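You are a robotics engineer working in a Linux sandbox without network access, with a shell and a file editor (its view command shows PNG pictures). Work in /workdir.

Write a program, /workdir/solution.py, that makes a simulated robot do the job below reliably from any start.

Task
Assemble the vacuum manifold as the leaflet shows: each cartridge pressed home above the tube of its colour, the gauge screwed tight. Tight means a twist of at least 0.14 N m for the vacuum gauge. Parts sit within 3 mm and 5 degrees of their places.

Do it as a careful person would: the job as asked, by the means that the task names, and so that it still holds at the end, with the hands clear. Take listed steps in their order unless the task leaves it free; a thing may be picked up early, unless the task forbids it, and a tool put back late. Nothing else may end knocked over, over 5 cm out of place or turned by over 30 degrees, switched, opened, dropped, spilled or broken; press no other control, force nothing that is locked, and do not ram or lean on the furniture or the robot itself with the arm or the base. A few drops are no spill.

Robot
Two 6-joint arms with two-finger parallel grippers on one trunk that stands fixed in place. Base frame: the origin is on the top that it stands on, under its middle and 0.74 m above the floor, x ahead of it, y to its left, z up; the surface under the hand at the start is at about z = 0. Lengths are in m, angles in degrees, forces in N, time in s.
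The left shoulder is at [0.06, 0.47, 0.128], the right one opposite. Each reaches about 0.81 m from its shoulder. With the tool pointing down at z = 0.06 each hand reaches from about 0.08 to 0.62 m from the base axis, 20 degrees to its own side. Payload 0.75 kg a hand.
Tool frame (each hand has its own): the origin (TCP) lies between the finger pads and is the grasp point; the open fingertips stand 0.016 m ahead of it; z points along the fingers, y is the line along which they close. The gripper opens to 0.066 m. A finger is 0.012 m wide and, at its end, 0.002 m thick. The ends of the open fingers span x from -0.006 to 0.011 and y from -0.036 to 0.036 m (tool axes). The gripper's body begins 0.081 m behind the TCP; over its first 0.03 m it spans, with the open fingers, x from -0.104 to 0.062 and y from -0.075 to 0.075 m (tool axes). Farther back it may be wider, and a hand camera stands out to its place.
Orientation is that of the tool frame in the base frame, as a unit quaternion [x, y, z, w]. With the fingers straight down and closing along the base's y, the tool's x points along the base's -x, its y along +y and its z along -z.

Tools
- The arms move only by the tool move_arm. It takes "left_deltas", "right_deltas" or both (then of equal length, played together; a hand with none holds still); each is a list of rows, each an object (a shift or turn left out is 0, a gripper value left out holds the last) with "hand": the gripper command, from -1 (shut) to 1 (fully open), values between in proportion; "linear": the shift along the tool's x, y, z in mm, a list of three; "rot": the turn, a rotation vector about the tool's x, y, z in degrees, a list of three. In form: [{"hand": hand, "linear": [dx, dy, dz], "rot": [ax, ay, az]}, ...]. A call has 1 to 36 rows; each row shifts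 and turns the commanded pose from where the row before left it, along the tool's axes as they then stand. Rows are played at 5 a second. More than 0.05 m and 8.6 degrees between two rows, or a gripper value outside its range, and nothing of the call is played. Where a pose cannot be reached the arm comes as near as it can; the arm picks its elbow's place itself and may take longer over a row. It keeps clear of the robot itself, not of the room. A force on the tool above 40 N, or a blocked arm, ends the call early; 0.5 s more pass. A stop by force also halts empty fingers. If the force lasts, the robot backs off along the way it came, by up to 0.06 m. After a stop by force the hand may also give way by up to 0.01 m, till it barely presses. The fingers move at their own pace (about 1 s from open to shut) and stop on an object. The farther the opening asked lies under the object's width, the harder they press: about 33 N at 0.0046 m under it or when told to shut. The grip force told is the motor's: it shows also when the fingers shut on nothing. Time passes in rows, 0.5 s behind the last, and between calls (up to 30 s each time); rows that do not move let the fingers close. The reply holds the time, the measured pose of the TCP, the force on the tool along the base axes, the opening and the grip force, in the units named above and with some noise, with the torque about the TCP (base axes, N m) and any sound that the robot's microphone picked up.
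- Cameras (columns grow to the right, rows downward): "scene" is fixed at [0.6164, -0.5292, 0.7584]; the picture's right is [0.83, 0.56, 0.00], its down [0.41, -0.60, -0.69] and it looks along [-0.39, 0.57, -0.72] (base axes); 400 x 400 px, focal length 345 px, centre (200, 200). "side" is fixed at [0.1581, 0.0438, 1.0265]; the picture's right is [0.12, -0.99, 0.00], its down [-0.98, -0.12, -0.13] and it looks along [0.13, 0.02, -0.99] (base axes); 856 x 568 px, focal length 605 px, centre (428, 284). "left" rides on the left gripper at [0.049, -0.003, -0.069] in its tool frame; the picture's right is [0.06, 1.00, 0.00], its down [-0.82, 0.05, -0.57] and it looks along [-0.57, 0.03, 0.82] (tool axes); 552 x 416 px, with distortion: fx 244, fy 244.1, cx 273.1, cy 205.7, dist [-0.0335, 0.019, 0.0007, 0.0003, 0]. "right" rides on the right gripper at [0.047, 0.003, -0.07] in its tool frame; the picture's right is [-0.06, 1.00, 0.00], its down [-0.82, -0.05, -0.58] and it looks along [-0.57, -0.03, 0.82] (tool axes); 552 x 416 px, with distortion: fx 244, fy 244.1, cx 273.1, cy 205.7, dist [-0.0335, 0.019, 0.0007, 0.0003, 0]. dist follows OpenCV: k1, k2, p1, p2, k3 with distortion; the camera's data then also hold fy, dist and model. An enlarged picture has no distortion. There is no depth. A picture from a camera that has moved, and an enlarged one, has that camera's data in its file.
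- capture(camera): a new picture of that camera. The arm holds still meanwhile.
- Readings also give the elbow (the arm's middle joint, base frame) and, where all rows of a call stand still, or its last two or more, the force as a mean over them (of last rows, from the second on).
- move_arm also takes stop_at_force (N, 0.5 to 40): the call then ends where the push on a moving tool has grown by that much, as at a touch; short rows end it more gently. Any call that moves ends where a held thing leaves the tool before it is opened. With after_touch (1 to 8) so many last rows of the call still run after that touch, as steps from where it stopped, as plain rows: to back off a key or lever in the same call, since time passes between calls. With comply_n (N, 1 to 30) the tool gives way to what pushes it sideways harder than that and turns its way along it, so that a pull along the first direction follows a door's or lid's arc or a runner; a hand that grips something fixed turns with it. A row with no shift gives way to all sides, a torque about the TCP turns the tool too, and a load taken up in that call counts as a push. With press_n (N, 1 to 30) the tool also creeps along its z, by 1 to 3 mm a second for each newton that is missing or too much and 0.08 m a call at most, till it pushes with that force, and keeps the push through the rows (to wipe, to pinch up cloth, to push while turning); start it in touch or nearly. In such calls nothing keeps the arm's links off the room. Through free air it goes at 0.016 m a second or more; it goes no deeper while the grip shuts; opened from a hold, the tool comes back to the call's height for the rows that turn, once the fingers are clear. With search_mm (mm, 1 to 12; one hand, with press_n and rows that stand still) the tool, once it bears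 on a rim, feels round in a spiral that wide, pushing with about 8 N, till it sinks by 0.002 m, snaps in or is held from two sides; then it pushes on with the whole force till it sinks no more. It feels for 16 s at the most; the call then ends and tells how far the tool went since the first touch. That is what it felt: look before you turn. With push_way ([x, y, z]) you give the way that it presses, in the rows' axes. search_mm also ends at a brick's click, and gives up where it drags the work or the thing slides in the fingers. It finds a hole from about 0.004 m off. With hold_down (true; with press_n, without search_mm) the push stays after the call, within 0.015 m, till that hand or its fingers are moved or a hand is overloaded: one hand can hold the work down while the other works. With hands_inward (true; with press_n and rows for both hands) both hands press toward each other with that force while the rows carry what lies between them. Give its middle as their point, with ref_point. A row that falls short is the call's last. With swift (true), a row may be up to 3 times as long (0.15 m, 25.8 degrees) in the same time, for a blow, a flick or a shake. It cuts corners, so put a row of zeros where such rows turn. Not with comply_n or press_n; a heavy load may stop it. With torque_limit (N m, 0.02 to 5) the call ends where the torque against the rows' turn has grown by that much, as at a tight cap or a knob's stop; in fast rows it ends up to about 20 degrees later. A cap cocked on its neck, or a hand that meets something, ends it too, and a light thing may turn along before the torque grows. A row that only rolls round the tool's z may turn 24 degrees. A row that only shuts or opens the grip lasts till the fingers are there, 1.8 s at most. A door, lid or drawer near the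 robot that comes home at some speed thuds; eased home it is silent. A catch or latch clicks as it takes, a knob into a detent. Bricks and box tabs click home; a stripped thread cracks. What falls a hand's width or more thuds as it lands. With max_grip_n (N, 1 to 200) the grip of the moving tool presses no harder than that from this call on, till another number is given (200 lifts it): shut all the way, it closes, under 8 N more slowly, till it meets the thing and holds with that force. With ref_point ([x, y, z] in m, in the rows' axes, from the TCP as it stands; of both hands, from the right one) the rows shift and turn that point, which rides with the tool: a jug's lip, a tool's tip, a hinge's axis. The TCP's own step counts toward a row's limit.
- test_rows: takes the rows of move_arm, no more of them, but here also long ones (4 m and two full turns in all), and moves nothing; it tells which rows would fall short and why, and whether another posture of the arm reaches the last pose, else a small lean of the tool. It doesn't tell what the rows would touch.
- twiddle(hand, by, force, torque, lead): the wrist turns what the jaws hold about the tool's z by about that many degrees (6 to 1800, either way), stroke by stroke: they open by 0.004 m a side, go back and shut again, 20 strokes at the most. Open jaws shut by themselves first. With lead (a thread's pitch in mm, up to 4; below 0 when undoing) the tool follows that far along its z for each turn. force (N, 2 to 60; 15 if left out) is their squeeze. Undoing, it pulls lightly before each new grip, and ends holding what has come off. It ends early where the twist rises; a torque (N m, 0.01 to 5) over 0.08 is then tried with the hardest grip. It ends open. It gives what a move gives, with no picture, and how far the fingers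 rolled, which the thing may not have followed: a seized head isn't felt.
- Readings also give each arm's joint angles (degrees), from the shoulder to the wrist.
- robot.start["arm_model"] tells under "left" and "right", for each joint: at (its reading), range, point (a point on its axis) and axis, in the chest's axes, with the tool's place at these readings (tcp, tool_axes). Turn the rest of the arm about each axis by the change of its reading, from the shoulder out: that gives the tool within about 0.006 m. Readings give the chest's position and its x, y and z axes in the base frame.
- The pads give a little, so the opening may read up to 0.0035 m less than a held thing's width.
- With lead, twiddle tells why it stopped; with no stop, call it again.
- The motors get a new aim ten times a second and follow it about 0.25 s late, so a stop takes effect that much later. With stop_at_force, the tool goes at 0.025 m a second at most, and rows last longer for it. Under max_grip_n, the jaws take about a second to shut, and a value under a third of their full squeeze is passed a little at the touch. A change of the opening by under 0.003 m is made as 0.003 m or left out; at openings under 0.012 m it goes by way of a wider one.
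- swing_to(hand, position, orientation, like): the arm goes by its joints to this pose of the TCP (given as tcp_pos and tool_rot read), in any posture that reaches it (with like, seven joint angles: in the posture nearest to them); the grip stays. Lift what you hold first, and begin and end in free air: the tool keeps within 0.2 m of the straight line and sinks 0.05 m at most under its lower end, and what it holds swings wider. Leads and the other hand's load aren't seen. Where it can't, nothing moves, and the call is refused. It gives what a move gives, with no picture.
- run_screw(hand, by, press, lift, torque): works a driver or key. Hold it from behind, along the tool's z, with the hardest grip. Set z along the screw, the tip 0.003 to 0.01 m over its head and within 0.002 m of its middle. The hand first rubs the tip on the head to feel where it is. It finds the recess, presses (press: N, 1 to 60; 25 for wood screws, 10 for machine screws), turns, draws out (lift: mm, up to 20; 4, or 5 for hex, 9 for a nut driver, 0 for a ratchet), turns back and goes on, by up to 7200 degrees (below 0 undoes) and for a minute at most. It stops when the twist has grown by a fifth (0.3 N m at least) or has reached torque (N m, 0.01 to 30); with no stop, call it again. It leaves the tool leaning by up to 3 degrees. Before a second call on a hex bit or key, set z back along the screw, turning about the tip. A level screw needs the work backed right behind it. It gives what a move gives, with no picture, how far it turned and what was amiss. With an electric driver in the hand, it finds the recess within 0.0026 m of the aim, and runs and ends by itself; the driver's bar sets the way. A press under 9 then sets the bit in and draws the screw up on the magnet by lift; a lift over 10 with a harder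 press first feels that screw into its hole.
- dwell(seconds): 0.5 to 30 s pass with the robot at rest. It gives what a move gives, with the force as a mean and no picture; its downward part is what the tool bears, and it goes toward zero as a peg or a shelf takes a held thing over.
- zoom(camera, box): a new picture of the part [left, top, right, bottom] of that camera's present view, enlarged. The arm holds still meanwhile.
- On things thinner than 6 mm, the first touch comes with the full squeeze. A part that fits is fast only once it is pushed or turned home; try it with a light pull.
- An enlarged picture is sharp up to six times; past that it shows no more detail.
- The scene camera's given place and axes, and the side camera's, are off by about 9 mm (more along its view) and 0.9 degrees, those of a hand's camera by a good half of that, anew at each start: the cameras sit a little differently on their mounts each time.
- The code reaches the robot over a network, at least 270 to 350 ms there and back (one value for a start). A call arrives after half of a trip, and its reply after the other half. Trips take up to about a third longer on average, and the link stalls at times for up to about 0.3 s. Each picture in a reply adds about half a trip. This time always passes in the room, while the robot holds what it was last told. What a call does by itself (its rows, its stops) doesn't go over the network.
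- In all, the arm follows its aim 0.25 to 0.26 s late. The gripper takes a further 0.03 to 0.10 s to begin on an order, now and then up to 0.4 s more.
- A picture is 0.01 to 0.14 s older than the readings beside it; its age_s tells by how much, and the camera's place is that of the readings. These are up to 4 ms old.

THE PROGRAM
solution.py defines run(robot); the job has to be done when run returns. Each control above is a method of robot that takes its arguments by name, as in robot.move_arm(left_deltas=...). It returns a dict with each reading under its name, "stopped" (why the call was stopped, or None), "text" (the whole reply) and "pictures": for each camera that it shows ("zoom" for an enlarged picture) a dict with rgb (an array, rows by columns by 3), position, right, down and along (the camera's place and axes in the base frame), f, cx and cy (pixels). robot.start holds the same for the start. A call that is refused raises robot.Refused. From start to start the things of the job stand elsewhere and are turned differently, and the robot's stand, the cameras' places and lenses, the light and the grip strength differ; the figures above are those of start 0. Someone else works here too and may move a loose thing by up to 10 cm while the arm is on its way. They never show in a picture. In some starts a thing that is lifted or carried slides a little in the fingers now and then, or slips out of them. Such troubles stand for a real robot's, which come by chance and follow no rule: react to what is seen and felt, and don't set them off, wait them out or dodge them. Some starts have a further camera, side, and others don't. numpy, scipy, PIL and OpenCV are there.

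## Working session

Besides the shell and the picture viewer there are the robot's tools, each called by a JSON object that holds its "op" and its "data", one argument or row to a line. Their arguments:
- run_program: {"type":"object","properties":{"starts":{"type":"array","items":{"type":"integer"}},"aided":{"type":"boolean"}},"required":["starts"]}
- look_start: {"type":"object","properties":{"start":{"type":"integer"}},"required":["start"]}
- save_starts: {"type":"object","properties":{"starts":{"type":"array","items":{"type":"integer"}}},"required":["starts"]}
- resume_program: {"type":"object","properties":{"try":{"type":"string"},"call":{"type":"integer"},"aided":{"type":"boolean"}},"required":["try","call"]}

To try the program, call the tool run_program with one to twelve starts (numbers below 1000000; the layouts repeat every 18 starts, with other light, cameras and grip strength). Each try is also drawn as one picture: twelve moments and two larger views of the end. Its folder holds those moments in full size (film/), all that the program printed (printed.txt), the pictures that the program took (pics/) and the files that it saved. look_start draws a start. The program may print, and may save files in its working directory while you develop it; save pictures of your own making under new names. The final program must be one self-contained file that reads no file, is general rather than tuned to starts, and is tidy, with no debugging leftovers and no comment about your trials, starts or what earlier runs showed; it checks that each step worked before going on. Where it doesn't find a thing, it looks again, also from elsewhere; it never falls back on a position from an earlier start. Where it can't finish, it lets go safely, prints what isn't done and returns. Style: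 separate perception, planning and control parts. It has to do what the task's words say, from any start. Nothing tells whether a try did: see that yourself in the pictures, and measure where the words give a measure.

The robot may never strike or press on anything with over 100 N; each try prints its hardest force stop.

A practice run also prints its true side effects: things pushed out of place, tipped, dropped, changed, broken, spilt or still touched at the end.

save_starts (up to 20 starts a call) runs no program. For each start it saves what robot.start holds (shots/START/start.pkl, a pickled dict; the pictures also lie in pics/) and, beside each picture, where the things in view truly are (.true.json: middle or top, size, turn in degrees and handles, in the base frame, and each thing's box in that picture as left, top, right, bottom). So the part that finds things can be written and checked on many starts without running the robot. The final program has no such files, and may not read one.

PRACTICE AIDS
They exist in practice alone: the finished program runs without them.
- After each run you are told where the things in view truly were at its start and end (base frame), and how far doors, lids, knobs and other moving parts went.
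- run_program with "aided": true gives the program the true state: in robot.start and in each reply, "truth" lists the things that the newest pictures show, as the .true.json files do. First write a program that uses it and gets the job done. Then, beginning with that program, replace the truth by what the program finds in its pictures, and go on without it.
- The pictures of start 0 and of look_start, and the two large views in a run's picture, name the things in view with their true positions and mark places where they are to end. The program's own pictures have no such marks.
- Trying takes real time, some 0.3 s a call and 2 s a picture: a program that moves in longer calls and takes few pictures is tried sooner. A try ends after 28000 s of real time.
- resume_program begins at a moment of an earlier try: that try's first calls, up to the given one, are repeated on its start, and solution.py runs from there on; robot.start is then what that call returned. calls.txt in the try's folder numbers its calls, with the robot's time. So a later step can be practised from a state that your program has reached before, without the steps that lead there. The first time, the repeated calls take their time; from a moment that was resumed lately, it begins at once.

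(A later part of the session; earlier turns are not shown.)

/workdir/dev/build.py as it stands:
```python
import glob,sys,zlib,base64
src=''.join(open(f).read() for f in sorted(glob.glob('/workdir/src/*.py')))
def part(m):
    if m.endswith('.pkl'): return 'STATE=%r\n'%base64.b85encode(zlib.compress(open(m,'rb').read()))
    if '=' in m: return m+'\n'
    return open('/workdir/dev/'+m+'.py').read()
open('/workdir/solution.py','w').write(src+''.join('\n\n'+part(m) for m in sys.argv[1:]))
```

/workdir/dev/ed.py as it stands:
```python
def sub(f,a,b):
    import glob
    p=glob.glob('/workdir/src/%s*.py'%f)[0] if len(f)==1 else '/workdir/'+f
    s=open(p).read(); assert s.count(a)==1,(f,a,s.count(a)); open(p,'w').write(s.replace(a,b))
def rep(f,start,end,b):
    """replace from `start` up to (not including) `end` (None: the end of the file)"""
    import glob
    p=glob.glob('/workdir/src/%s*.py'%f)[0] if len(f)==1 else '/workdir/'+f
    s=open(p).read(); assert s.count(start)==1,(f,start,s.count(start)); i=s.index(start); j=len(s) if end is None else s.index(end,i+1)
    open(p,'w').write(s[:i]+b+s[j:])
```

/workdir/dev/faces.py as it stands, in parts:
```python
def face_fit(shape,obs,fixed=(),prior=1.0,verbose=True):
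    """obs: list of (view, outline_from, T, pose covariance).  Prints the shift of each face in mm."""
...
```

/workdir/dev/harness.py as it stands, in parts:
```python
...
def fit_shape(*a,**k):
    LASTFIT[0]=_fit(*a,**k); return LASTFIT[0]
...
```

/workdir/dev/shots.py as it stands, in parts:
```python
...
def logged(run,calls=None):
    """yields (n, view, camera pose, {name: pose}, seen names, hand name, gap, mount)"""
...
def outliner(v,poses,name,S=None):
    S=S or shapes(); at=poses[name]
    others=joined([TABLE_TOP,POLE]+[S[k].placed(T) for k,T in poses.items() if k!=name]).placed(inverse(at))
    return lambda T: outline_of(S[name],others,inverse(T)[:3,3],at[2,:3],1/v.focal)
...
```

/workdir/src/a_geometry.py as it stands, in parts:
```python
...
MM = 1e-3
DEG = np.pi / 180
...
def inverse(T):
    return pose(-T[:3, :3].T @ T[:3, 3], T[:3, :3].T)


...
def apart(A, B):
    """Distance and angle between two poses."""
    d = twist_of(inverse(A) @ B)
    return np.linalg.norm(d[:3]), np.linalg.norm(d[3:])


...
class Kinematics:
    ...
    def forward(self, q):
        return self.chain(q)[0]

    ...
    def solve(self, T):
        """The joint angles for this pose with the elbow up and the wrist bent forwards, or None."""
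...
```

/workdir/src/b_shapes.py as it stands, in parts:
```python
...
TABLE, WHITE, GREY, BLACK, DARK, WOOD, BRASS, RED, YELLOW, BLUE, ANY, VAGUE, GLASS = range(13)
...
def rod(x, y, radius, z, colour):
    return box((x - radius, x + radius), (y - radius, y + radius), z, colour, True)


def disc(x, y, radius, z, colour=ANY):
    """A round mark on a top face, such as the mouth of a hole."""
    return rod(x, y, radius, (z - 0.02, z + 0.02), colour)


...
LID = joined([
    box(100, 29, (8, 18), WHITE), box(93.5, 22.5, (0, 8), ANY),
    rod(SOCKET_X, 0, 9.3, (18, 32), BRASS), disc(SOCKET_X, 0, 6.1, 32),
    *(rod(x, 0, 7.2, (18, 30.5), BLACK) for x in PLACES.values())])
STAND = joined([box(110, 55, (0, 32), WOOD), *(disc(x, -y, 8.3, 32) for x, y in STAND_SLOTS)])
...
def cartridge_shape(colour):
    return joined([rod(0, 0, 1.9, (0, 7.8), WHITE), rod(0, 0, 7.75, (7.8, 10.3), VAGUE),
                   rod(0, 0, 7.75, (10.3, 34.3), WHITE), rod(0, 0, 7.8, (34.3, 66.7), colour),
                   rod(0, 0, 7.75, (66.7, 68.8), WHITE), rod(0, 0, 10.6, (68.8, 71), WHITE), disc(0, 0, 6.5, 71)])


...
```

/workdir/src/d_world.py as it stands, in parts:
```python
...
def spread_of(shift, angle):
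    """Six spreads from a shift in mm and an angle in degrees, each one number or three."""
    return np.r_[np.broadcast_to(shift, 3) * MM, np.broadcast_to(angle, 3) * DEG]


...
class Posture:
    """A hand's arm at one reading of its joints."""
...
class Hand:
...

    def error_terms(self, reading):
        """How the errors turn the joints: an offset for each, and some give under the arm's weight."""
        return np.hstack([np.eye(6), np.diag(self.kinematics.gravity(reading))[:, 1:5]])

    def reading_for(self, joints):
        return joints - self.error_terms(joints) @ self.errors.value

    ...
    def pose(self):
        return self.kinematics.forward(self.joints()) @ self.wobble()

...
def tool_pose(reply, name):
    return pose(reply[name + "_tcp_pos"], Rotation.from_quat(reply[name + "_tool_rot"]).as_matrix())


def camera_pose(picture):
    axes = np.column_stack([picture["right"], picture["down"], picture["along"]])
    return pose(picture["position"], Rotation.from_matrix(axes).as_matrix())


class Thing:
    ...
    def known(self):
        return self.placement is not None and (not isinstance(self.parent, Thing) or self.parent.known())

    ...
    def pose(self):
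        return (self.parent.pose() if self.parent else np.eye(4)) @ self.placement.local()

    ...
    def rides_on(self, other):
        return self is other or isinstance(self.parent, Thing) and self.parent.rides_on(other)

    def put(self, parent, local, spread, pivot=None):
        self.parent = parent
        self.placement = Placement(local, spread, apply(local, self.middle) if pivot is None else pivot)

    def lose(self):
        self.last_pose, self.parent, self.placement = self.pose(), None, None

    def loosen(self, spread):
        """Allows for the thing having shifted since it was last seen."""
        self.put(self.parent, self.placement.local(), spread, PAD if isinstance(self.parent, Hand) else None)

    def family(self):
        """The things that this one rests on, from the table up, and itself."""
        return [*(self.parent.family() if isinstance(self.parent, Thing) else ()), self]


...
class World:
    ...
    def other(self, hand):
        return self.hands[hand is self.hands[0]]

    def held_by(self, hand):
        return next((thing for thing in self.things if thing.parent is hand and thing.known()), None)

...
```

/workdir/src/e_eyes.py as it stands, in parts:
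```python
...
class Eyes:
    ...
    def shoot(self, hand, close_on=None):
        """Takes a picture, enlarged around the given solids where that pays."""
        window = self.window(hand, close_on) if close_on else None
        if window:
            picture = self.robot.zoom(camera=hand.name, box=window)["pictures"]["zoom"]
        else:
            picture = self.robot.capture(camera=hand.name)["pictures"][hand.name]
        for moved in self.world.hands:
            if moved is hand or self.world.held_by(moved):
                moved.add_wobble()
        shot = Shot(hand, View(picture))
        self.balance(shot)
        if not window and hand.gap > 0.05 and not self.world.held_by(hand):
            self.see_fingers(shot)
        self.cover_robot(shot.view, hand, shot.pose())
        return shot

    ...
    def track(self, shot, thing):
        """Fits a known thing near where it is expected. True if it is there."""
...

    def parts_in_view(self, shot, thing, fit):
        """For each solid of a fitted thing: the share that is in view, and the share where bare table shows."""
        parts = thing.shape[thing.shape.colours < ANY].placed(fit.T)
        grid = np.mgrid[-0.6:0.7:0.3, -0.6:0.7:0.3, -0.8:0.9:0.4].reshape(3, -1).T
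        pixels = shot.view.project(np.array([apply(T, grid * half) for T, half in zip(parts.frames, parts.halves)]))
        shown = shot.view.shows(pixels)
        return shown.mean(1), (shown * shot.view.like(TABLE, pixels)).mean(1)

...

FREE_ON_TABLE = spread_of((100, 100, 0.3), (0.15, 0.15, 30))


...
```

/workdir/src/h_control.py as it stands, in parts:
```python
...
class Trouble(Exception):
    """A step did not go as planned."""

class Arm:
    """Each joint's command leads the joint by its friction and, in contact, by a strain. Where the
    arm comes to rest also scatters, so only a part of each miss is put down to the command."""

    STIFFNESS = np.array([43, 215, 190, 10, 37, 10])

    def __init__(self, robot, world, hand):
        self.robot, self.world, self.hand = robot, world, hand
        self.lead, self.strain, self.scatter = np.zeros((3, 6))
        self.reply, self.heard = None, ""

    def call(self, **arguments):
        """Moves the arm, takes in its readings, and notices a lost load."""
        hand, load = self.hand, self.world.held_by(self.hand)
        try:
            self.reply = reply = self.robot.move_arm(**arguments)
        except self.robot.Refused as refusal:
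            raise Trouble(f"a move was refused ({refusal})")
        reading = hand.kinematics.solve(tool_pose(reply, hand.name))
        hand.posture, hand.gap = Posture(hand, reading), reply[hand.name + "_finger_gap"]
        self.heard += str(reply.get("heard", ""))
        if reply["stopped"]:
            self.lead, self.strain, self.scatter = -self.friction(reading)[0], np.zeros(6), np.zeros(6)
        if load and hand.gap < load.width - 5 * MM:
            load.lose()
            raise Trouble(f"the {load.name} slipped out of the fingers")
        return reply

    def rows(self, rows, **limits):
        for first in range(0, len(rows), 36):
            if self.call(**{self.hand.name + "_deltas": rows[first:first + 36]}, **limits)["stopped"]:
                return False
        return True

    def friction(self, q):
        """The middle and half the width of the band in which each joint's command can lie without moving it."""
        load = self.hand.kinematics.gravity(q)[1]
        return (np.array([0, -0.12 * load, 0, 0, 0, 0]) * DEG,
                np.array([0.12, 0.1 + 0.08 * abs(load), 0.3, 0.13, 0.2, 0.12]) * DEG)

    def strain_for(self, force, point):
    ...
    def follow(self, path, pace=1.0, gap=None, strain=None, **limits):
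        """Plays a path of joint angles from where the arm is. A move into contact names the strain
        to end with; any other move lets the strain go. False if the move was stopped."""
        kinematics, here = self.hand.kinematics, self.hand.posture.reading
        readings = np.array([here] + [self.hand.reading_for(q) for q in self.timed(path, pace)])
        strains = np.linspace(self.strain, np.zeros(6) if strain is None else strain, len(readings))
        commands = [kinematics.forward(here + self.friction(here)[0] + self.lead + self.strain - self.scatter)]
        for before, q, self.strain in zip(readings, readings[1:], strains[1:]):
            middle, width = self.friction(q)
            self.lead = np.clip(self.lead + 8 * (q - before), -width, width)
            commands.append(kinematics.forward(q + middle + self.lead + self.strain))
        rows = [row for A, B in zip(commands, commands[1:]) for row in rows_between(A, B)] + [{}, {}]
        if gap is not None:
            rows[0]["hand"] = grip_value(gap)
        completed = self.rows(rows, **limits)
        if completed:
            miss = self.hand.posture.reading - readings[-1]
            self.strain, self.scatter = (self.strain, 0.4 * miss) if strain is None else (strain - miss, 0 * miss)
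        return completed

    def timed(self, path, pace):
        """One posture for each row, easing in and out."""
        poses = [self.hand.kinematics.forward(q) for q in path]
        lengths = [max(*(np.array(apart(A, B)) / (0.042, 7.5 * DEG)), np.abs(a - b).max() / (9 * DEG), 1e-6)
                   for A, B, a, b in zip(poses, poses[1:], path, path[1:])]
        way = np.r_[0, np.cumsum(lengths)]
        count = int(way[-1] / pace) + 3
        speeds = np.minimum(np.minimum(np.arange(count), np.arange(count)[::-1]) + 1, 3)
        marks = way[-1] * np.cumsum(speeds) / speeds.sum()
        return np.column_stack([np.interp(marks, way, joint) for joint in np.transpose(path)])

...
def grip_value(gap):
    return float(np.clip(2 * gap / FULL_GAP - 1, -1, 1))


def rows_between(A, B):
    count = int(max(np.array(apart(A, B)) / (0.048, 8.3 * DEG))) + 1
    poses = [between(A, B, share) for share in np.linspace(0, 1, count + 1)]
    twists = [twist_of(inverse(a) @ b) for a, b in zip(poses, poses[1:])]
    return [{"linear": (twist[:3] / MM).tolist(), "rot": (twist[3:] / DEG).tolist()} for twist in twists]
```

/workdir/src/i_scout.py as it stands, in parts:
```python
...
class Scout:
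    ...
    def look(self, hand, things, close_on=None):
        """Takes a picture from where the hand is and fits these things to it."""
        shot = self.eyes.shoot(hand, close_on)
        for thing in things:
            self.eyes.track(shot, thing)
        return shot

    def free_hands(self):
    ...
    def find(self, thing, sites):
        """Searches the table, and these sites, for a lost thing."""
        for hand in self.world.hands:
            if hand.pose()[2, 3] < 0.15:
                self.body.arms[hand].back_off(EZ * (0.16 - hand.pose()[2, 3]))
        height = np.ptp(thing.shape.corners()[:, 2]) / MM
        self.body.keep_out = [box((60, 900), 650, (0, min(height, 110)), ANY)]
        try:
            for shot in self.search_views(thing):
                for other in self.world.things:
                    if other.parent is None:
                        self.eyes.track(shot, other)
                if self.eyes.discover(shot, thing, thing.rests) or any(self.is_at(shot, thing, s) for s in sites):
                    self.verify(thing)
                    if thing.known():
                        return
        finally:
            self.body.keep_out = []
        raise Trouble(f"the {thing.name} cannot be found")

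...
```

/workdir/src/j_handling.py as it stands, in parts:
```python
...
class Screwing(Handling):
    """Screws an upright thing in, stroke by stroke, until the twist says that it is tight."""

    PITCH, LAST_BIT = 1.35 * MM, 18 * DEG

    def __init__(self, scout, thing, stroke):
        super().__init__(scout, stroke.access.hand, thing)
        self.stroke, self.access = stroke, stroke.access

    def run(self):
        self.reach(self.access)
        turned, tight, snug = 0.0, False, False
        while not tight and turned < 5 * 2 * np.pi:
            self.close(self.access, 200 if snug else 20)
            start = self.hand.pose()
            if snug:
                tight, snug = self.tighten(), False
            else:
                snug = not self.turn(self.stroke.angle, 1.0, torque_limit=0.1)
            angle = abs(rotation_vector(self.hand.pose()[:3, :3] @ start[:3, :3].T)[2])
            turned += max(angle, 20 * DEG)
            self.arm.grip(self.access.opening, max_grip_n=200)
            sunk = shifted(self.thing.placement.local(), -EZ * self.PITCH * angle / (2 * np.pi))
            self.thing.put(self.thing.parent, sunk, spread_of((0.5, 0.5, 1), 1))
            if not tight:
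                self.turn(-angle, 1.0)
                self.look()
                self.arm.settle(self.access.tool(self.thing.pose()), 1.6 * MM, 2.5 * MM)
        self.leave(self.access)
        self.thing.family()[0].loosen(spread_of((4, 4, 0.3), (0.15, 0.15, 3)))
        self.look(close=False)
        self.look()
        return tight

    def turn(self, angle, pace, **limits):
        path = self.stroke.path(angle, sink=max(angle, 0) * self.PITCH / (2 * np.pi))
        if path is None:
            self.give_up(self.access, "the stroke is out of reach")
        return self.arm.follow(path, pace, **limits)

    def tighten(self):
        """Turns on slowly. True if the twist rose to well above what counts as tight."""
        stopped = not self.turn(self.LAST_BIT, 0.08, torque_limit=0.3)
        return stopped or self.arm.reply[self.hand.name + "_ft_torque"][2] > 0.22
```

View /workdir/pics/t.png

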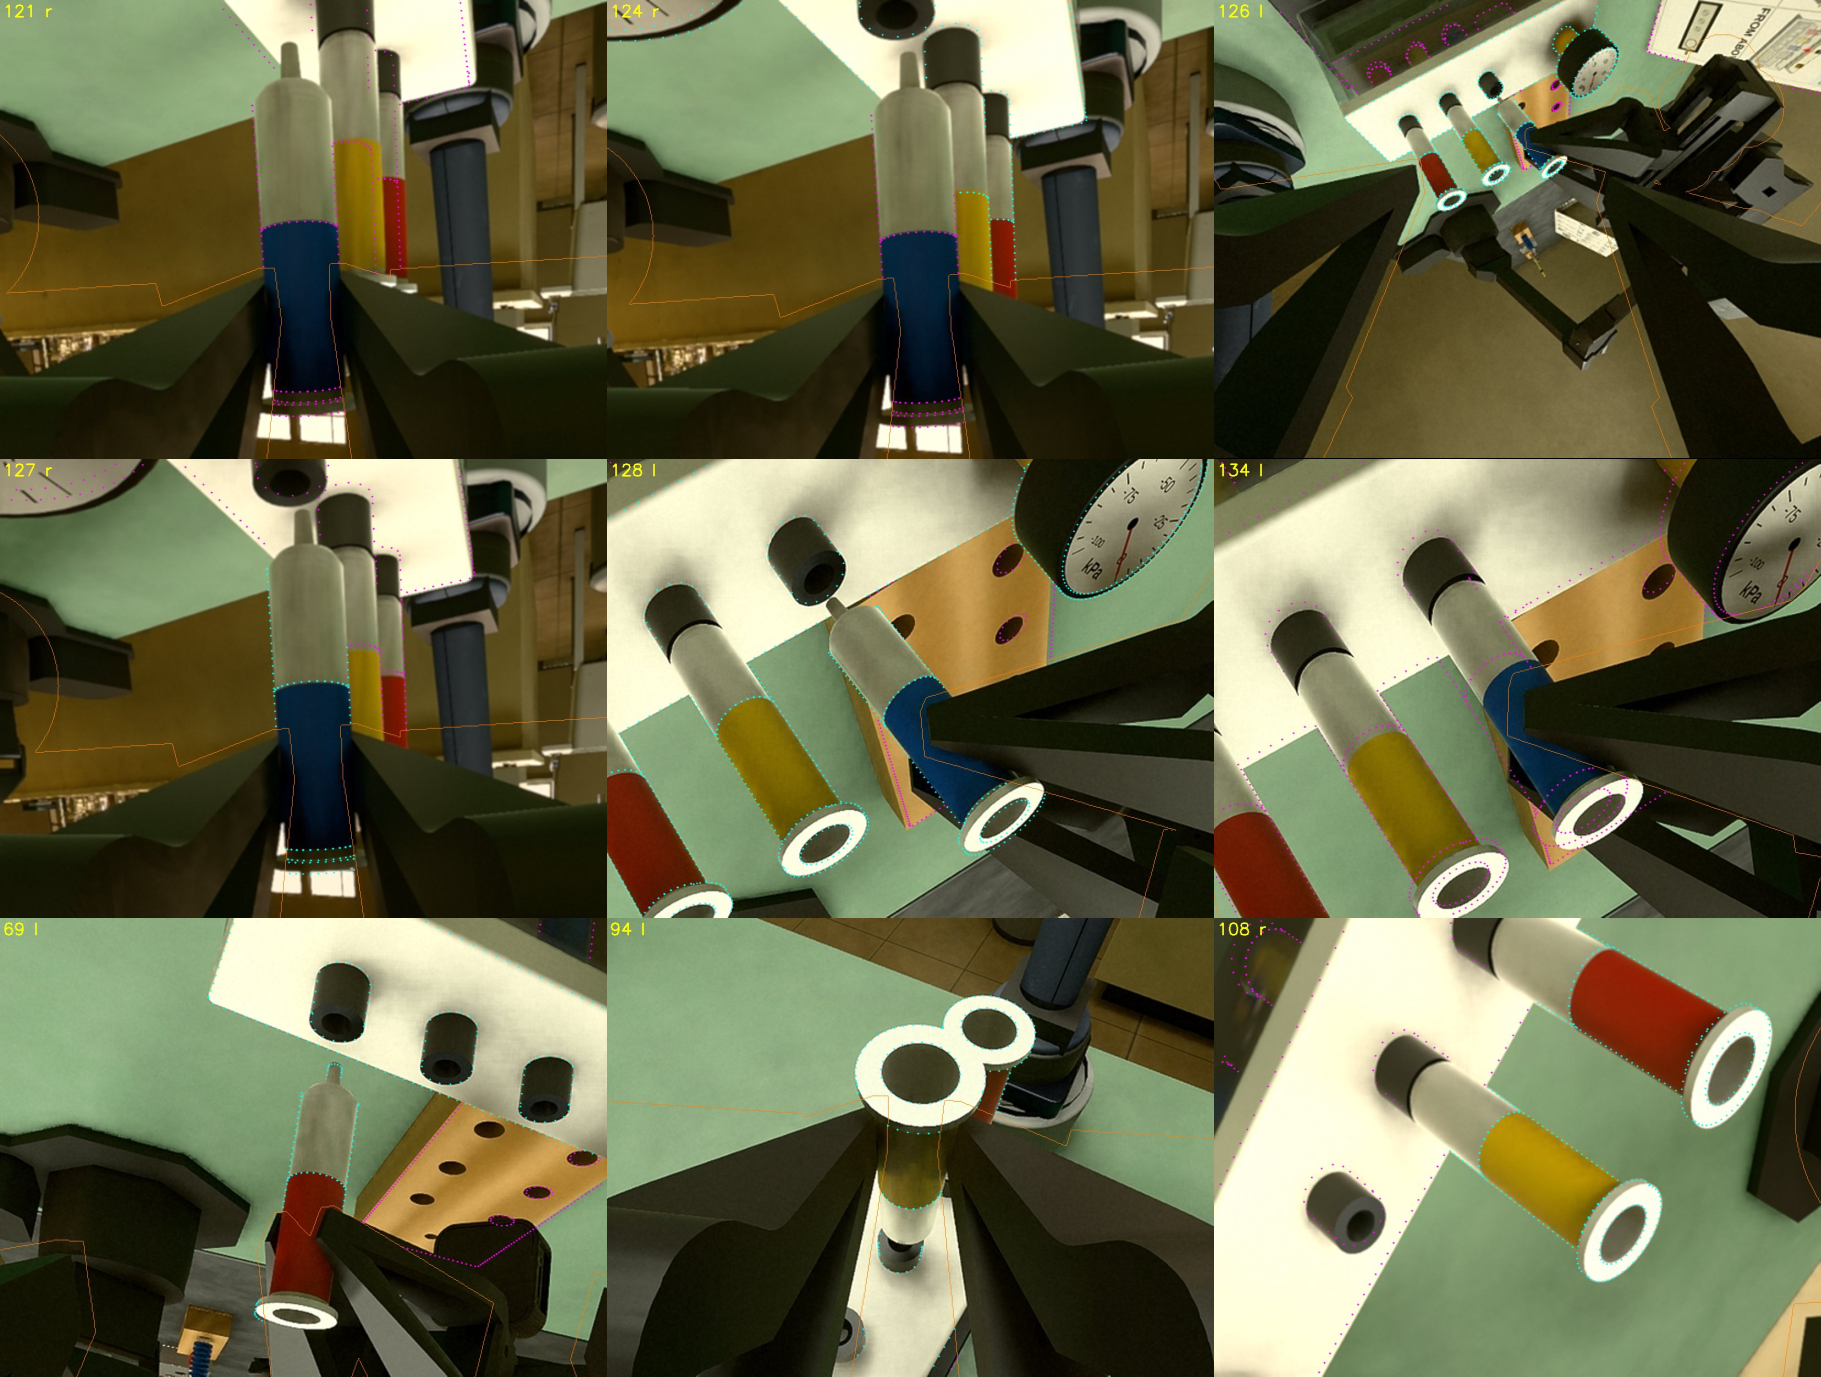

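```bash
cd /workdir; export OMP_NUM_THREADS=1 OPENBLAS_NUM_THREADS=1; cat > dev/v11.py <<'E'
exec(open('/workdir/dev/shots.py').read())
rng=np.random.default_rng(0)
obs=[];ims=[]
for n,v,cam,poses,seen,*_ in logged('023',range(48,140)):
  for name in seen:
    if 'cartridge' not in name: continue
    of=outliner(v,poses,name); g=inverse(cam)@poses[name]; cov=np.diag(spread_of(1.5,1)**2)
    f=fit_shape(v,of,g,cov,rng,.6)
    if f and f.count>100 and f.quality>.5: obs.append((v,of,f.T,cov))
print(len(obs))
face_fit(cartridge_shape(RED),obs,[('z',0.0),('z',71.0)],prior=1)
obs=[]
for n,v,cam,poses,seen,*_ in logged('023'):
    if 'lid' in seen:
        of=outliner(v,poses,'lid'); g=inverse(cam)@poses['lid']; cov=np.diag(spread_of(1,.5)**2)
        f=fit_shape(v,of,g,cov,rng,.6)
        if f and f.count>60: obs.append((v,of,f.T,cov))
print(len(obs)); face_fit(LID,obs,[('z',18.0),('y',29.0),('y',-29.0),('x',100.0),('x',-100.0)],prior=1)
E
python3 dev/v11.py
```

```text
21
  z=0.0                  -0.01 +-0.03  n=14 sure=0.99
  z=10.3                 +0.03 +-0.31  n=50 sure=0.81
  z=34.3                 +0.23 +-0.08  n=589 sure=0.75
  z=66.7                 +0.05 +-0.05  n=262 sure=0.47
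  z=68.8                 +0.03 +-0.05  n=351 sure=0.55
  z=7.8                  +0.21 +-0.97  n=3 sure=0.87
  z=71.0                 +0.01 +-0.03  n=798 sure=0.79
  solid 0 r=1.90         -0.10 +-0.08  n=22 sure=1.00
  solid 1 r=7.75         -0.05 +-0.05  n=61 sure=0.83
  solid 2 r=7.75         +0.02 +-0.02  n=722 sure=0.81
  solid 3 r=7.80         -0.06 +-0.02  n=983 sure=0.69
  solid 4 r=7.75         +0.01 +-0.09  n=170 sure=0.41
  solid 5 r=10.60        +0.07 +-0.03  n=773 sure=0.68
  solid 6 r=6.50         -0.26 +-0.03  n=369 sure=0.85
  rms px 0.2556617753132013
21
  x=-100.0               +0.02 +-0.03  n=107 sure=0.85
  x=100.0                +0.06 +-0.03  n=229 sure=0.84
  y=-29.0                +0.03 +-0.02  n=505 sure=0.94
  y=29.0                 -0.08 +-0.02  n=513 sure=0.88
  z=18.0                 +0.00 +-0.03  n=1603 sure=0.90
  z=30.5                 +0.30 +-0.05  n=300 sure=0.87
  z=32.0                 +0.26 +-0.57  n=7 sure=0.88
  z=8.0                  +0.36 +-0.97  n=68 sure=0.88
  solid 2 r=9.30         -0.10 +-0.30  n=29 sure=0.46
  solid 3 r=6.10         +0.26 +-0.85  n=4 sure=0.90
  solid 4 r=7.20         -0.13 +-0.04  n=160 sure=0.90
  solid 5 r=7.20         -0.09 +-0.02  n=368 sure=0.85
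  solid 6 r=7.20         -0.07 +-0.02  n=431 sure=0.89
  rms px 0.37590055723205507
```

```bash
cd /workdir; python3 - <<'E'
exec(open('dev/ed.py').read())
sub('b','(10.3, 34.3), WHITE), rod(0, 0, 7.8, (34.3, 66.7), colour)','(10.3, 34.5), WHITE), rod(0, 0, 7.75, (34.5, 66.7), colour)')
sub('b','disc(0, 0, 6.5, 71)','disc(0, 0, 6.25, 71)')
sub('b','rod(x, 0, 7.2, (18, 30.5), BLACK)','rod(x, 0, 7.1, (18, 30.8), BLACK)')
sub('d','''    def error_terms(self, reading):''','''    def read(self, T):
        """Takes in a reading of the tool's pose. An arm that waits creeps a little."""
        distance, angle = apart(self.kinematics.forward(self.posture.reading), T)
        if distance > 0.2 * MM or angle > 0.12 * DEG:
            self.posture = Posture(self, self.kinematics.solve(T))

    def error_terms(self, reading):''')
sub('e','''        for moved in self.world.hands:
''','''        hand.read(camera_pose(picture) @ inverse(hand.mount.T))
        for moved in self.world.hands:
''')
sub('e','''    def parts_in_view(''','''    def track_all(self, shot, things):
        """Tracks things. Where none shows of those that stand together, they may have been nudged."""
        for thing in things:
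            self.track(shot, thing)
        for root in [thing for thing in things if thing.known() and thing.parent is None]:
            group, placement = [thing for thing in things if thing.rides_on(root)], root.placement
            if not shot.seen.intersection(group):
                root.loosen(NUDGED)
                if not any([self.track(shot, thing) for thing in group]):
                    root.placement = placement

    def parts_in_view(''')
sub('e','''FREE_ON_TABLE = spread_of((100, 100, 0.3), (0.15, 0.15, 30))
''','''FREE_ON_TABLE, NUDGED = spread_of((100, 100, 0.3), (0.15, 0.15, 30)), spread_of((5, 5, 0.5), (0.3, 0.3, 4))
''')
sub('i','''        for thing in things:
            self.eyes.track(shot, thing)
        return shot
''','''        self.eyes.track_all(shot, things)
        return shot
''')
sub('i','''                for other in self.world.things:
                    if other.parent is None:
                        self.eyes.track(shot, other)
''','''                self.eyes.track_all(shot, [other for other in self.world.things if other.parent is None])
''')
rep('h','class Arm:','    def rows(','''class Arm:
    """Each joint's command leads the joint by its friction and, in contact, by a strain. Where the
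    arm comes to rest also scatters, so only a part of each miss is put down to the command."""

    STIFFNESS = np.array([43, 215, 190, 10, 37, 10])

    def __init__(self, robot, world, hand):
        self.robot, self.world, self.hand = robot, world, hand
        self.rested_at = hand.posture.reading
        self.lead, self.strain, self.scatter = np.zeros((3, 6))
        self.reply, self.heard = None, ""

    def call(self, **arguments):
        """Moves the arm, takes in the readings, and notices a lost load."""
        try:
            self.reply = reply = self.robot.move_arm(**arguments)
        except self.robot.Refused as refusal:
            raise Trouble(f"a move was refused ({refusal})")
        self.heard += str(reply.get("heard", ""))
        for hand in self.world.hands:
            hand.read(tool_pose(reply, hand.name))
            hand.gap = reply[hand.name + "_finger_gap"]
        if reply["stopped"]:
            self.rested_at = self.hand.posture.reading
            self.lead, self.strain, self.scatter = -self.friction(self.rested_at)[0], np.zeros(6), np.zeros(6)
        for hand in self.world.hands:
            load = self.world.held_by(hand)
            if load and hand.gap < load.width - 5 * MM:
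                load.lose()
                raise Trouble(f"the {load.name} slipped out of the fingers")
        return reply

''')
rep('h','        kinematics, here = self.hand.kinematics, self.hand.posture.reading','    def timed(','''        kinematics, here = self.hand.kinematics, self.rested_at
        readings = np.array([self.hand.posture.reading] + [self.hand.reading_for(q) for q in self.timed(path, pace)])
        strains = np.linspace(self.strain, np.zeros(6) if strain is None else strain, len(readings))
        commands = [kinematics.forward(here + self.friction(here)[0] + self.lead + self.strain - self.scatter)]
        self.lead = self.lead + here - readings[0]
        for before, q, self.strain in zip(readings, readings[1:], strains[1:]):
            middle, width = self.friction(q)
            self.lead = np.clip(self.lead + 8 * (q - before), -width, width)
            commands.append(kinematics.forward(q + middle + self.lead + self.strain))
        rows = [row for A, B in zip(commands, commands[1:]) for row in rows_between(A, B)] + [{}, {}]
        if gap is not None:
            rows[0]["hand"] = grip_value(gap)
        self.rested_at, self.scatter = readings[-1], np.zeros(6)
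        if not self.rows(rows, **limits):
            return False
        self.rested_at = self.hand.posture.reading
        if strain is None:
            self.scatter = 0.4 * (self.rested_at - readings[-1])
        else:
            self.strain = self.strain + readings[-1] - self.rested_at
        return True

''')
sub('j','''        self.thing.family()[0].loosen(spread_of((4, 4, 0.3), (0.15, 0.15, 3)))
''','''        self.thing.family()[0].loosen(NUDGED)
''')
rep('j','    def tighten(self):',None,'''    def tighten(self):
        """Turns on bit by bit while the seal gives way. True if the twist has been well above what counts as tight."""
        firm = 0
        for _ in range(14):
            self.turn(2 * DEG, 0.4)
            twist = self.arm.reply[self.hand.name + "_ft_torque"][2]
            firm += twist > 0.19
            if twist > 0.38 and firm > 1 or firm == 8:
                return True
        return False
''')
sub('j','    PITCH, LAST_BIT = 1.35 * MM, 18 * DEG\n','    PITCH = 1.35 * MM\n')
sub('j','''            self.thing.put(self.thing.parent, sunk, spread_of((0.5, 0.5, 1), 1))
''','''            self.thing.put(self.thing.parent, sunk, spread_of((0.3, 0.3, 0.6), 0.6))
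''')
E
python3 dev/build.py harness
```

```text
(no output)
```

{"op": "run_program", "data": {
  "starts": [0,1,2,3,5,6],
  "aided": true
}}

```text
start 0: the program ran to its end; ended at 806 s after 354 calls; force stops 0; side effects: none; picture: runs/024_start0/film.png
truly, at the start (base frame, m): manifold tank middle [0.391, 0.036, 0.053], turned 95.0 degrees; collection rack middle [0.508, 0.219, 0.042], turned 94.0 degrees; manifold lid middle [0.276, 0.257, 0.016], turned -95.0 degrees; red collection tube middle [0.287, -0.218, 0.042], turned -84.0 degrees; yellow collection tube middle [0.292, -0.268, 0.042], turned -84.0 degrees; blue collection tube middle [0.282, -0.168, 0.042], turned -84.0 degrees; vacuum gauge middle [0.327, -0.32, 0.04], turned -84.0 degrees; red cartridge middle [0.285, -0.063, 0.009], turned 41.0 degrees; yellow cartridge middle [0.273, 0.076, 0.008], turned 50.0 degrees; blue cartridge middle [0.473, -0.055, 0.009], turned 89.0 degrees; cartridge stand middle [0.32, -0.245, 0.016], turned -84.0 degrees; leaflet middle [0.659, 0.108, 0.133], turned -92.0 degrees
truly, at the end (base frame, m): manifold tank middle [0.391, 0.036, 0.053], turned 95.0 degrees; collection rack middle [0.392, 0.024, 0.056], turned 95.0 degrees; manifold lid middle [0.391, 0.025, 0.116], turned 95.0 degrees; red collection tube middle [0.398, -0.044, 0.057], turned -126.0 degrees; yellow collection tube middle [0.395, -0.011, 0.057], turned -127.0 degrees; blue collection tube middle [0.393, 0.024, 0.057], turned 55.0 degrees; vacuum gauge middle [0.385, 0.095, 0.14], turned 115.0 degrees; red cartridge middle [0.397, -0.042, 0.157], turned -67.0 degrees; yellow cartridge middle [0.394, -0.009, 0.157], turned 76.0 degrees; blue cartridge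 middle [0.391, 0.025, 0.157], turned 173.0 degrees; cartridge stand middle [0.319, -0.246, 0.016], turned -84.0 degrees; top plate middle [0.325, 0.865, 0.014], turned -84.0 degrees; glassware stand middle [0.215, -0.88, 0.017], turned -90.0 degrees
The manifold is assembled.

start 1: the program ran to its end; ended at 1426 s after 692 calls; force stops 8, the hardest at 45 N; side effects: none; picture: runs/024_start1/film.png
truly, at the start (base frame, m): manifold tank middle [0.254, -0.043, 0.053], turned 87.0 degrees; collection rack middle [0.531, 0.261, 0.042], turned -138.0 degrees; manifold lid middle [0.038, 0.158, 0.016], turned 134.0 degrees; red collection tube middle [0.243, -0.321, 0.042], turned -78.0 degrees; yellow collection tube middle [0.253, -0.37, 0.042], turned -78.0 degrees; blue collection tube middle [0.232, -0.272, 0.042], turned -78.0 degrees; vacuum gauge middle [0.294, -0.418, 0.04], turned -78.0 degrees; red cartridge middle [0.385, -0.132, 0.008], turned -24.0 degrees; yellow cartridge middle [0.403, 0.008, 0.009], turned -153.0 degrees; blue cartridge middle [0.113, -0.002, 0.009], turned 133.0 degrees; cartridge stand middle [0.278, -0.344, 0.016], turned -78.0 degrees
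truly, at the end (base frame, m): manifold tank middle [0.253, -0.043, 0.053], turned 87.0 degrees; collection rack middle [0.251, -0.053, 0.056], turned 87.0 degrees; manifold lid middle [0.254, -0.053, 0.116], turned 87.0 degrees; red collection tube middle [0.247, -0.12, 0.057], turned -124.0 degrees; yellow collection tube middle [0.249, -0.086, 0.057], turned -113.0 degrees; blue collection tube middle [0.25, -0.052, 0.057], turned 34.0 degrees; vacuum gauge middle [0.258, 0.017, 0.14], turned -23.0 degrees; red cartridge middle [0.25, -0.121, 0.157], turned -49.0 degrees; yellow cartridge middle [0.252, -0.087, 0.157], turned 178.0 degrees; blue cartridge middle [0.254, -0.053, 0.157], turned 136.0 degrees; cartridge stand middle [0.277, -0.345, 0.016], turned -78.0 degrees; green chloride ball middle [0.265, 0.912, 0.034], turned -90.0 degrees
The manifold is assembled.

start 2: the program ran to its end; ended at 976 s after 477 calls; force stops 0; side effects: none; picture: runs/024_start2/film.png
truly, at the start (base frame, m): manifold tank middle [0.267, 0.031, 0.053], turned -109.0 degrees; collection rack middle [0.337, 0.336, 0.042], turned -63.0 degrees; manifold lid middle [0.059, 0.256, 0.016], turned 31.0 degrees; red collection tube middle [0.207, -0.254, 0.042], turned -76.0 degrees; yellow collection tube middle [0.219, -0.303, 0.042], turned -76.0 degrees; blue collection tube middle [0.194, -0.206, 0.042], turned -76.0 degrees; vacuum gauge middle [0.261, -0.349, 0.04], turned -76.0 degrees; red cartridge middle [0.127, 0.0, 0.009], turned 169.0 degrees; yellow cartridge middle [0.067, -0.275, 0.009], turned 71.0 degrees; blue cartridge middle [0.388, -0.099, 0.009], turned 98.0 degrees; cartridge stand middle [0.243, -0.276, 0.016],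 turned -76.0 degrees
truly, at the end (base frame, m): manifold tank middle [0.267, 0.031, 0.053], turned -109.0 degrees; collection rack middle [0.27, 0.04, 0.056], turned -109.0 degrees; manifold lid middle [0.271, 0.042, 0.116], turned -109.0 degrees; red collection tube middle [0.292, 0.104, 0.057], turned -57.0 degrees; yellow collection tube middle [0.281, 0.073, 0.057], turned -32.0 degrees; blue collection tube middle [0.27, 0.04, 0.057], turned -65.0 degrees; vacuum gauge middle [0.248, -0.024, 0.14], turned -49.0 degrees; red cartridge middle [0.292, 0.106, 0.157], turned -99.0 degrees; yellow cartridge middle [0.067, -0.275, 0.009], turned 71.0 degrees; blue cartridge middle [0.388, -0.099, 0.009], turned 98.0 degrees; cartridge stand middle [0.242, -0.279, 0.016], turned -76.0 degrees; top plate middle [0.225, 0.815, 0.014], turned -84.0 degrees
Stopped because the fingers met something on their way to the yellow cartridge. Not done: yellow cartridge, blue cartridge.

start 3: the program ran to its end; ended at 708 s after 324 calls; force stops 0; side effects: none; picture: runs/024_start3/film.png
truly, at the start (base frame, m): manifold tank middle [0.198, 0.039, 0.053], turned -7.0 degrees; collection rack middle [0.384, 0.392, 0.042], turned 113.0 degrees; manifold lid middle [0.155, 0.294, 0.016], turned 19.0 degrees; red collection tube middle [0.271, -0.191, 0.042], turned -97.0 degrees; yellow collection tube middle [0.265, -0.241, 0.042], turned -97.0 degrees; blue collection tube middle [0.277, -0.142, 0.042], turned -97.0 degrees; vacuum gauge middle [0.289, -0.299, 0.04], turned -97.0 degrees; red cartridge middle [0.305, -0.379, 0.009], turned -91.0 degrees; yellow cartridge middle [0.18, -0.227, 0.009], turned -55.0 degrees; blue cartridge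 middle [0.09, -0.067, 0.009], turned -35.0 degrees; leaflet middle [0.506, -0.039, 0.133], turned -90.0 degrees; cartridge stand middle [0.298, -0.225, 0.016], turned -97.0 degrees
truly, at the end (base frame, m): manifold tank middle [0.198, 0.039, 0.053], turned -7.0 degrees; collection rack middle [0.188, 0.04, 0.056], turned -7.0 degrees; manifold lid middle [0.188, 0.04, 0.116], turned -7.0 degrees; red collection tube middle [0.121, 0.048, 0.057], turned -67.0 degrees; yellow collection tube middle [0.155, 0.044, 0.057], turned -66.0 degrees; blue collection tube middle [0.188, 0.04, 0.057], turned -67.0 degrees; vacuum gauge middle [0.257, 0.032, 0.14], turned -115.0 degrees; red cartridge middle [0.12, 0.048, 0.157], turned -69.0 degrees; yellow cartridge middle [0.154, 0.044, 0.157], turned -21.0 degrees; blue cartridge middle [0.187, 0.04, 0.157], turned 69.0 degrees; cartridge stand middle [0.296, -0.225, 0.016], turned -97.0 degrees; top plate middle [0.225, 0.865, 0.014], turned -84.0 degrees
The manifold is assembled.

start 5: the program ran to its end; ended at 784 s after 357 calls; force stops 0; side effects: none; picture: runs/024_start5/film.png
truly, at the start (base frame, m): manifold tank middle [0.391, 0.137, 0.053], turned -98.0 degrees; collection rack middle [0.503, 0.381, 0.042], turned 41.0 degrees; manifold lid middle [0.157, 0.292, 0.016], turned -19.0 degrees; red collection tube middle [0.198, -0.06, 0.042], turned -104.0 degrees; yellow collection tube middle [0.186, -0.109, 0.042], turned -104.0 degrees; blue collection tube middle [0.211, -0.012, 0.042], turned -104.0 degrees; vacuum gauge middle [0.201, -0.169, 0.04], turned -104.0 degrees; red cartridge middle [0.386, -0.137, 0.009], turned 8.0 degrees; yellow cartridge middle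 [0.254, 0.135, 0.008], turned 117.0 degrees; blue cartridge middle [0.31, -0.051, 0.008], turned -45.0 degrees; cartridge stand middle [0.22, -0.097, 0.016], turned -104.0 degrees; leaflet middle [0.637, 0.03, 0.133], turned -85.0 degrees
truly, at the end (base frame, m): manifold tank middle [0.39, 0.137, 0.053], turned -98.0 degrees; collection rack middle [0.391, 0.147, 0.056], turned -99.0 degrees; manifold lid middle [0.39, 0.148, 0.116], turned -98.0 degrees; red collection tube middle [0.4, 0.213, 0.057], turned -54.0 degrees; yellow collection tube middle [0.396, 0.181, 0.057], turned -62.0 degrees; blue collection tube middle [0.391, 0.146, 0.057], turned -38.0 degrees; vacuum gauge middle [0.38, 0.079, 0.14], turned -75.0 degrees; red cartridge middle [0.4, 0.215, 0.157], turned -153.0 degrees; yellow cartridge middle [0.395, 0.181, 0.157], turned -179.0 degrees; blue cartridge middle [0.39, 0.148, 0.157], turned -145.0 degrees; glassware stand middle [0.215, -0.83, 0.017], turned -90.0 degrees
The manifold is assembled.

start 6: the program ran to its end; ended at 774 s after 348 calls; force stops 0; side effects: none; picture: runs/024_start6/film.png
truly, at the start (base frame, m): manifold tank middle [0.319, -0.054, 0.053], turned 135.0 degrees; collection rack middle [0.371, 0.304, 0.042], turned 42.0 degrees; manifold lid middle [0.182, 0.116, 0.016], turned -180.0 degrees; red collection tube middle [0.295, -0.291, 0.042], turned -91.0 degrees; yellow collection tube middle [0.294, -0.341, 0.042], turned -91.0 degrees; blue collection tube middle [0.297, -0.241, 0.042], turned -91.0 degrees; vacuum gauge middle [0.323, -0.396, 0.04], turned -91.0 degrees; red cartridge middle [0.218, -0.346, 0.009], turned 109.0 degrees; yellow cartridge middle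 [0.161, -0.332, 0.009], turned 106.0 degrees; blue cartridge middle [0.086, -0.15, 0.009], turned -36.0 degrees; cartridge stand middle [0.325, -0.321, 0.016], turned -91.0 degrees
truly, at the end (base frame, m): manifold tank middle [0.319, -0.054, 0.053], turned 135.0 degrees; collection rack middle [0.327, -0.059, 0.056], turned 135.0 degrees; manifold lid middle [0.326, -0.061, 0.116], turned 135.0 degrees; red collection tube middle [0.375, -0.107, 0.057], turned -86.0 degrees; yellow collection tube middle [0.351, -0.084, 0.057], turned -75.0 degrees; blue collection tube middle [0.327, -0.059, 0.057], turned -94.0 degrees; vacuum gauge middle [0.277, -0.011, 0.14], turned -102.0 degrees; red cartridge middle [0.375, -0.109, 0.157], turned -46.0 degrees; yellow cartridge middle [0.351, -0.085, 0.157], turned -164.0 degrees; blue cartridge middle [0.326, -0.061, 0.157], turned 142.0 degrees; cartridge stand middle [0.322, -0.322, 0.016], turned -91.0 degrees
The manifold is assembled.
```

```bash
cd /workdir; ls; ls runs | tail -20; wc -l src/*; cat dev/n.sh; dev/n.sh 024_start2 | cut -c1-220 | tail -60
```

```text
dev
pics
runs
shots
solution.py
src
src_bak_021
start0
011_start47
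011_start50
012_start4
013_start4
014_start4
015_start4
016_start4
017_start4
018_start4
019_start4
020_start4
021_start4
022_start4
023_start4
024_start0
024_start1
024_start2
024_start3
024_start5
024_start6
   172 src/a_geometry.py
   220 src/b_shapes.py
   276 src/c_vision.py
   265 src/d_world.py
   211 src/e_eyes.py
   114 src/f_planning.py
   250 src/g_transfers.py
   172 src/h_control.py
   102 src/i_scout.py
   264 src/j_handling.py
   158 src/k_job.py
  2204 total
#!/bin/bash
# n.sh RUN [from] [to]: the notes without good sightings
grep -vE ' see .* q0\.[6-9]' /workdir/runs/$1*/notes.txt | cut -c1-200 | awk -v a=${2:-0} -v b=${3:-99999} '$1>=a && $1<=b || $1!~/^[0-9]+$/'
409   slide 10: off [ 0.4 -3.4  8.8] 0.4° F [-0.4 -0.8  1.3]
410   slide 9: off [ 0.4 -3.4  8.8] 0.2° F [-0.8  2.8  2.3]
411   grip 38 -> 37.8 0.0
412   slide 60: off [-0.9 -2.3  1.1] 0.4° F [-0.2  0.5 -5.7]
412 VERIFY yellow cartridge t=865
414 TROUBLE the fingers met something on their way to the yellow cartridge
414 TAKE right yellow cartridge t=868 lean 75 open 38 cost 0.2
417   slide 38: off [0.  0.6 1.6] 0.6° F [0.1 0.6 4.7]
419   slide 3: off [-0.5 -0.6  0. ] 0.2° F [-0.2 -3.  -2.7]
420   slide 20: off [-1.  -0.7 10.1] 0.2° F [-0.8 -0.2  5.9]
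421   slide 10: off [-0.1 -0.9  9.7] 0.1° F [-0.7  1.   3.9]
422   slide 10: off [-0.1 -0.9  9.7] 0.1° F [-0.1  0.9  4.3]
423   slide 10: off [-0.1 -1.1  9.4] 0.1° F [0.  2.2 0.3]
424   grip 38 -> 37.8 0.1
425   slide 60: off [-1.1 -2.6  2.1] 0.3° F [ 1.2  0.3 -4.9]
425 VERIFY yellow cartridge t=887
427 TROUBLE the fingers met something on their way to the yellow cartridge
427 TAKE right yellow cartridge t=889 lean 75 open 38 cost 0.1
430   slide 39: off [1.1 1.3 2.1] 0.3° F [0.7 1.5 4.6]
432   slide 4: off [-0.1 -0.1 -0.6] 0.3° F [ 1.2 -1.7  1.2]
433   slide 19: off [-0.6 -0.6  8.9] 0.1° F [0.4 0.2 5.9]
434   slide 9: off [-0.5 -0.8  8.7] 0.1° F [0.1 0.9 4.3]
435   slide 9: off [-0.5 -1.   8.5] 0.1° F [0.3 3.8 0.7]
436   slide 9: off [-0.4 -1.   8. ] 0.3° F [-0.6 -0.2  3.3]
437   grip 38 -> 37.8 0.2
438   slide 60: off [-0.8 -2.4  2.3] 0.6° F [-1.2 -0.5 -6.4]
438 VERIFY yellow cartridge t=907
440 TROUBLE the fingers met something on their way to the yellow cartridge
440 TAKE right yellow cartridge t=910 lean 75 open 38 cost 0.1
443   slide 37: off [0.3 0.4 1.3] 0.3° F [-0.2  0.8  4.6]
445   slide 23: off [-0.1 -1.7 10.9] 0.8° F [-1.   0.8  5.4]
446   slide 11: off [-0.  -2.  10.5] 0.6° F [-0.5  0.4  4.4]
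447   slide 11: off [ 0.4 -2.5  9.2] 0.4° F [ 1.3 -1.2  1.4]
448   slide 10: off [ 0.3 -3.1  8.9] 0.3° F [-0.7  0.1  3.5]
449   grip 38 -> 37.8 0.0
450   slide 60: off [-0.5 -1.6  2.1] 0.1° F [ 0.9 -0.3 -6.1]
450 VERIFY yellow cartridge t=929
452 TROUBLE the fingers met something on their way to the yellow cartridge
452 TAKE right yellow cartridge t=932 lean 75 open 38 cost 0.1
455   slide 38: off [0.1 0.6 1.4] 0.4° F [0.  1.5 4.3]
457   slide 23: off [-0.3 -1.2  9.6] 0.6° F [0.1 1.1 4.9]
458   slide 10: off [-0.3 -1.5  9.2] 0.5° F [-0.1 -0.2  4.7]
459   slide 9: off [ 0.7 -1.7  9.2] 0.5° F [-0.1  1.7  3.5]
460   slide 9: off [ 0.6 -2.   9.1] 0.4° F [0.7 0.  1.2]
461   grip 38 -> 37.8 0.1
462   slide 60: off [-0.5 -2.7  1.2] 0.4° F [ 1.4 -0.3 -7.2]
462 VERIFY yellow cartridge t=950
464 TROUBLE the fingers met something on their way to the yellow cartridge
464 TAKE right yellow cartridge t=952 lean 75 open 38 cost 0.1
467   slide 39: off [0.3 1.6 1.7] 0.2° F [-0.2  2.   3.1]
469   slide 23: off [-1.  -0.4  9.2] 0.1° F [-0.8  1.3  4.8]
470   slide 9: off [-1.  -0.7  9. ] 0.1° F [0.5 0.7 4.7]
471   slide 9: off [-0.9 -0.9  8.8] 0.1° F [ 0.8 -0.3  5.2]
472   slide 9: off [-0.9 -0.9  8.8] 0.1° F [0.5 2.8 0.6]
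473   grip 38 -> 37.8 0.0
474   slide 60: off [-1.4 -3.7  1.6] 0.3° F [ 0.5 -0.1 -5.8]
474 VERIFY yellow cartridge t=969
476 TROUBLE the fingers met something on their way to the yellow cartridge
476 TROUBLE the fingers met something on their way to the yellow cartridge
477 END t=976
```

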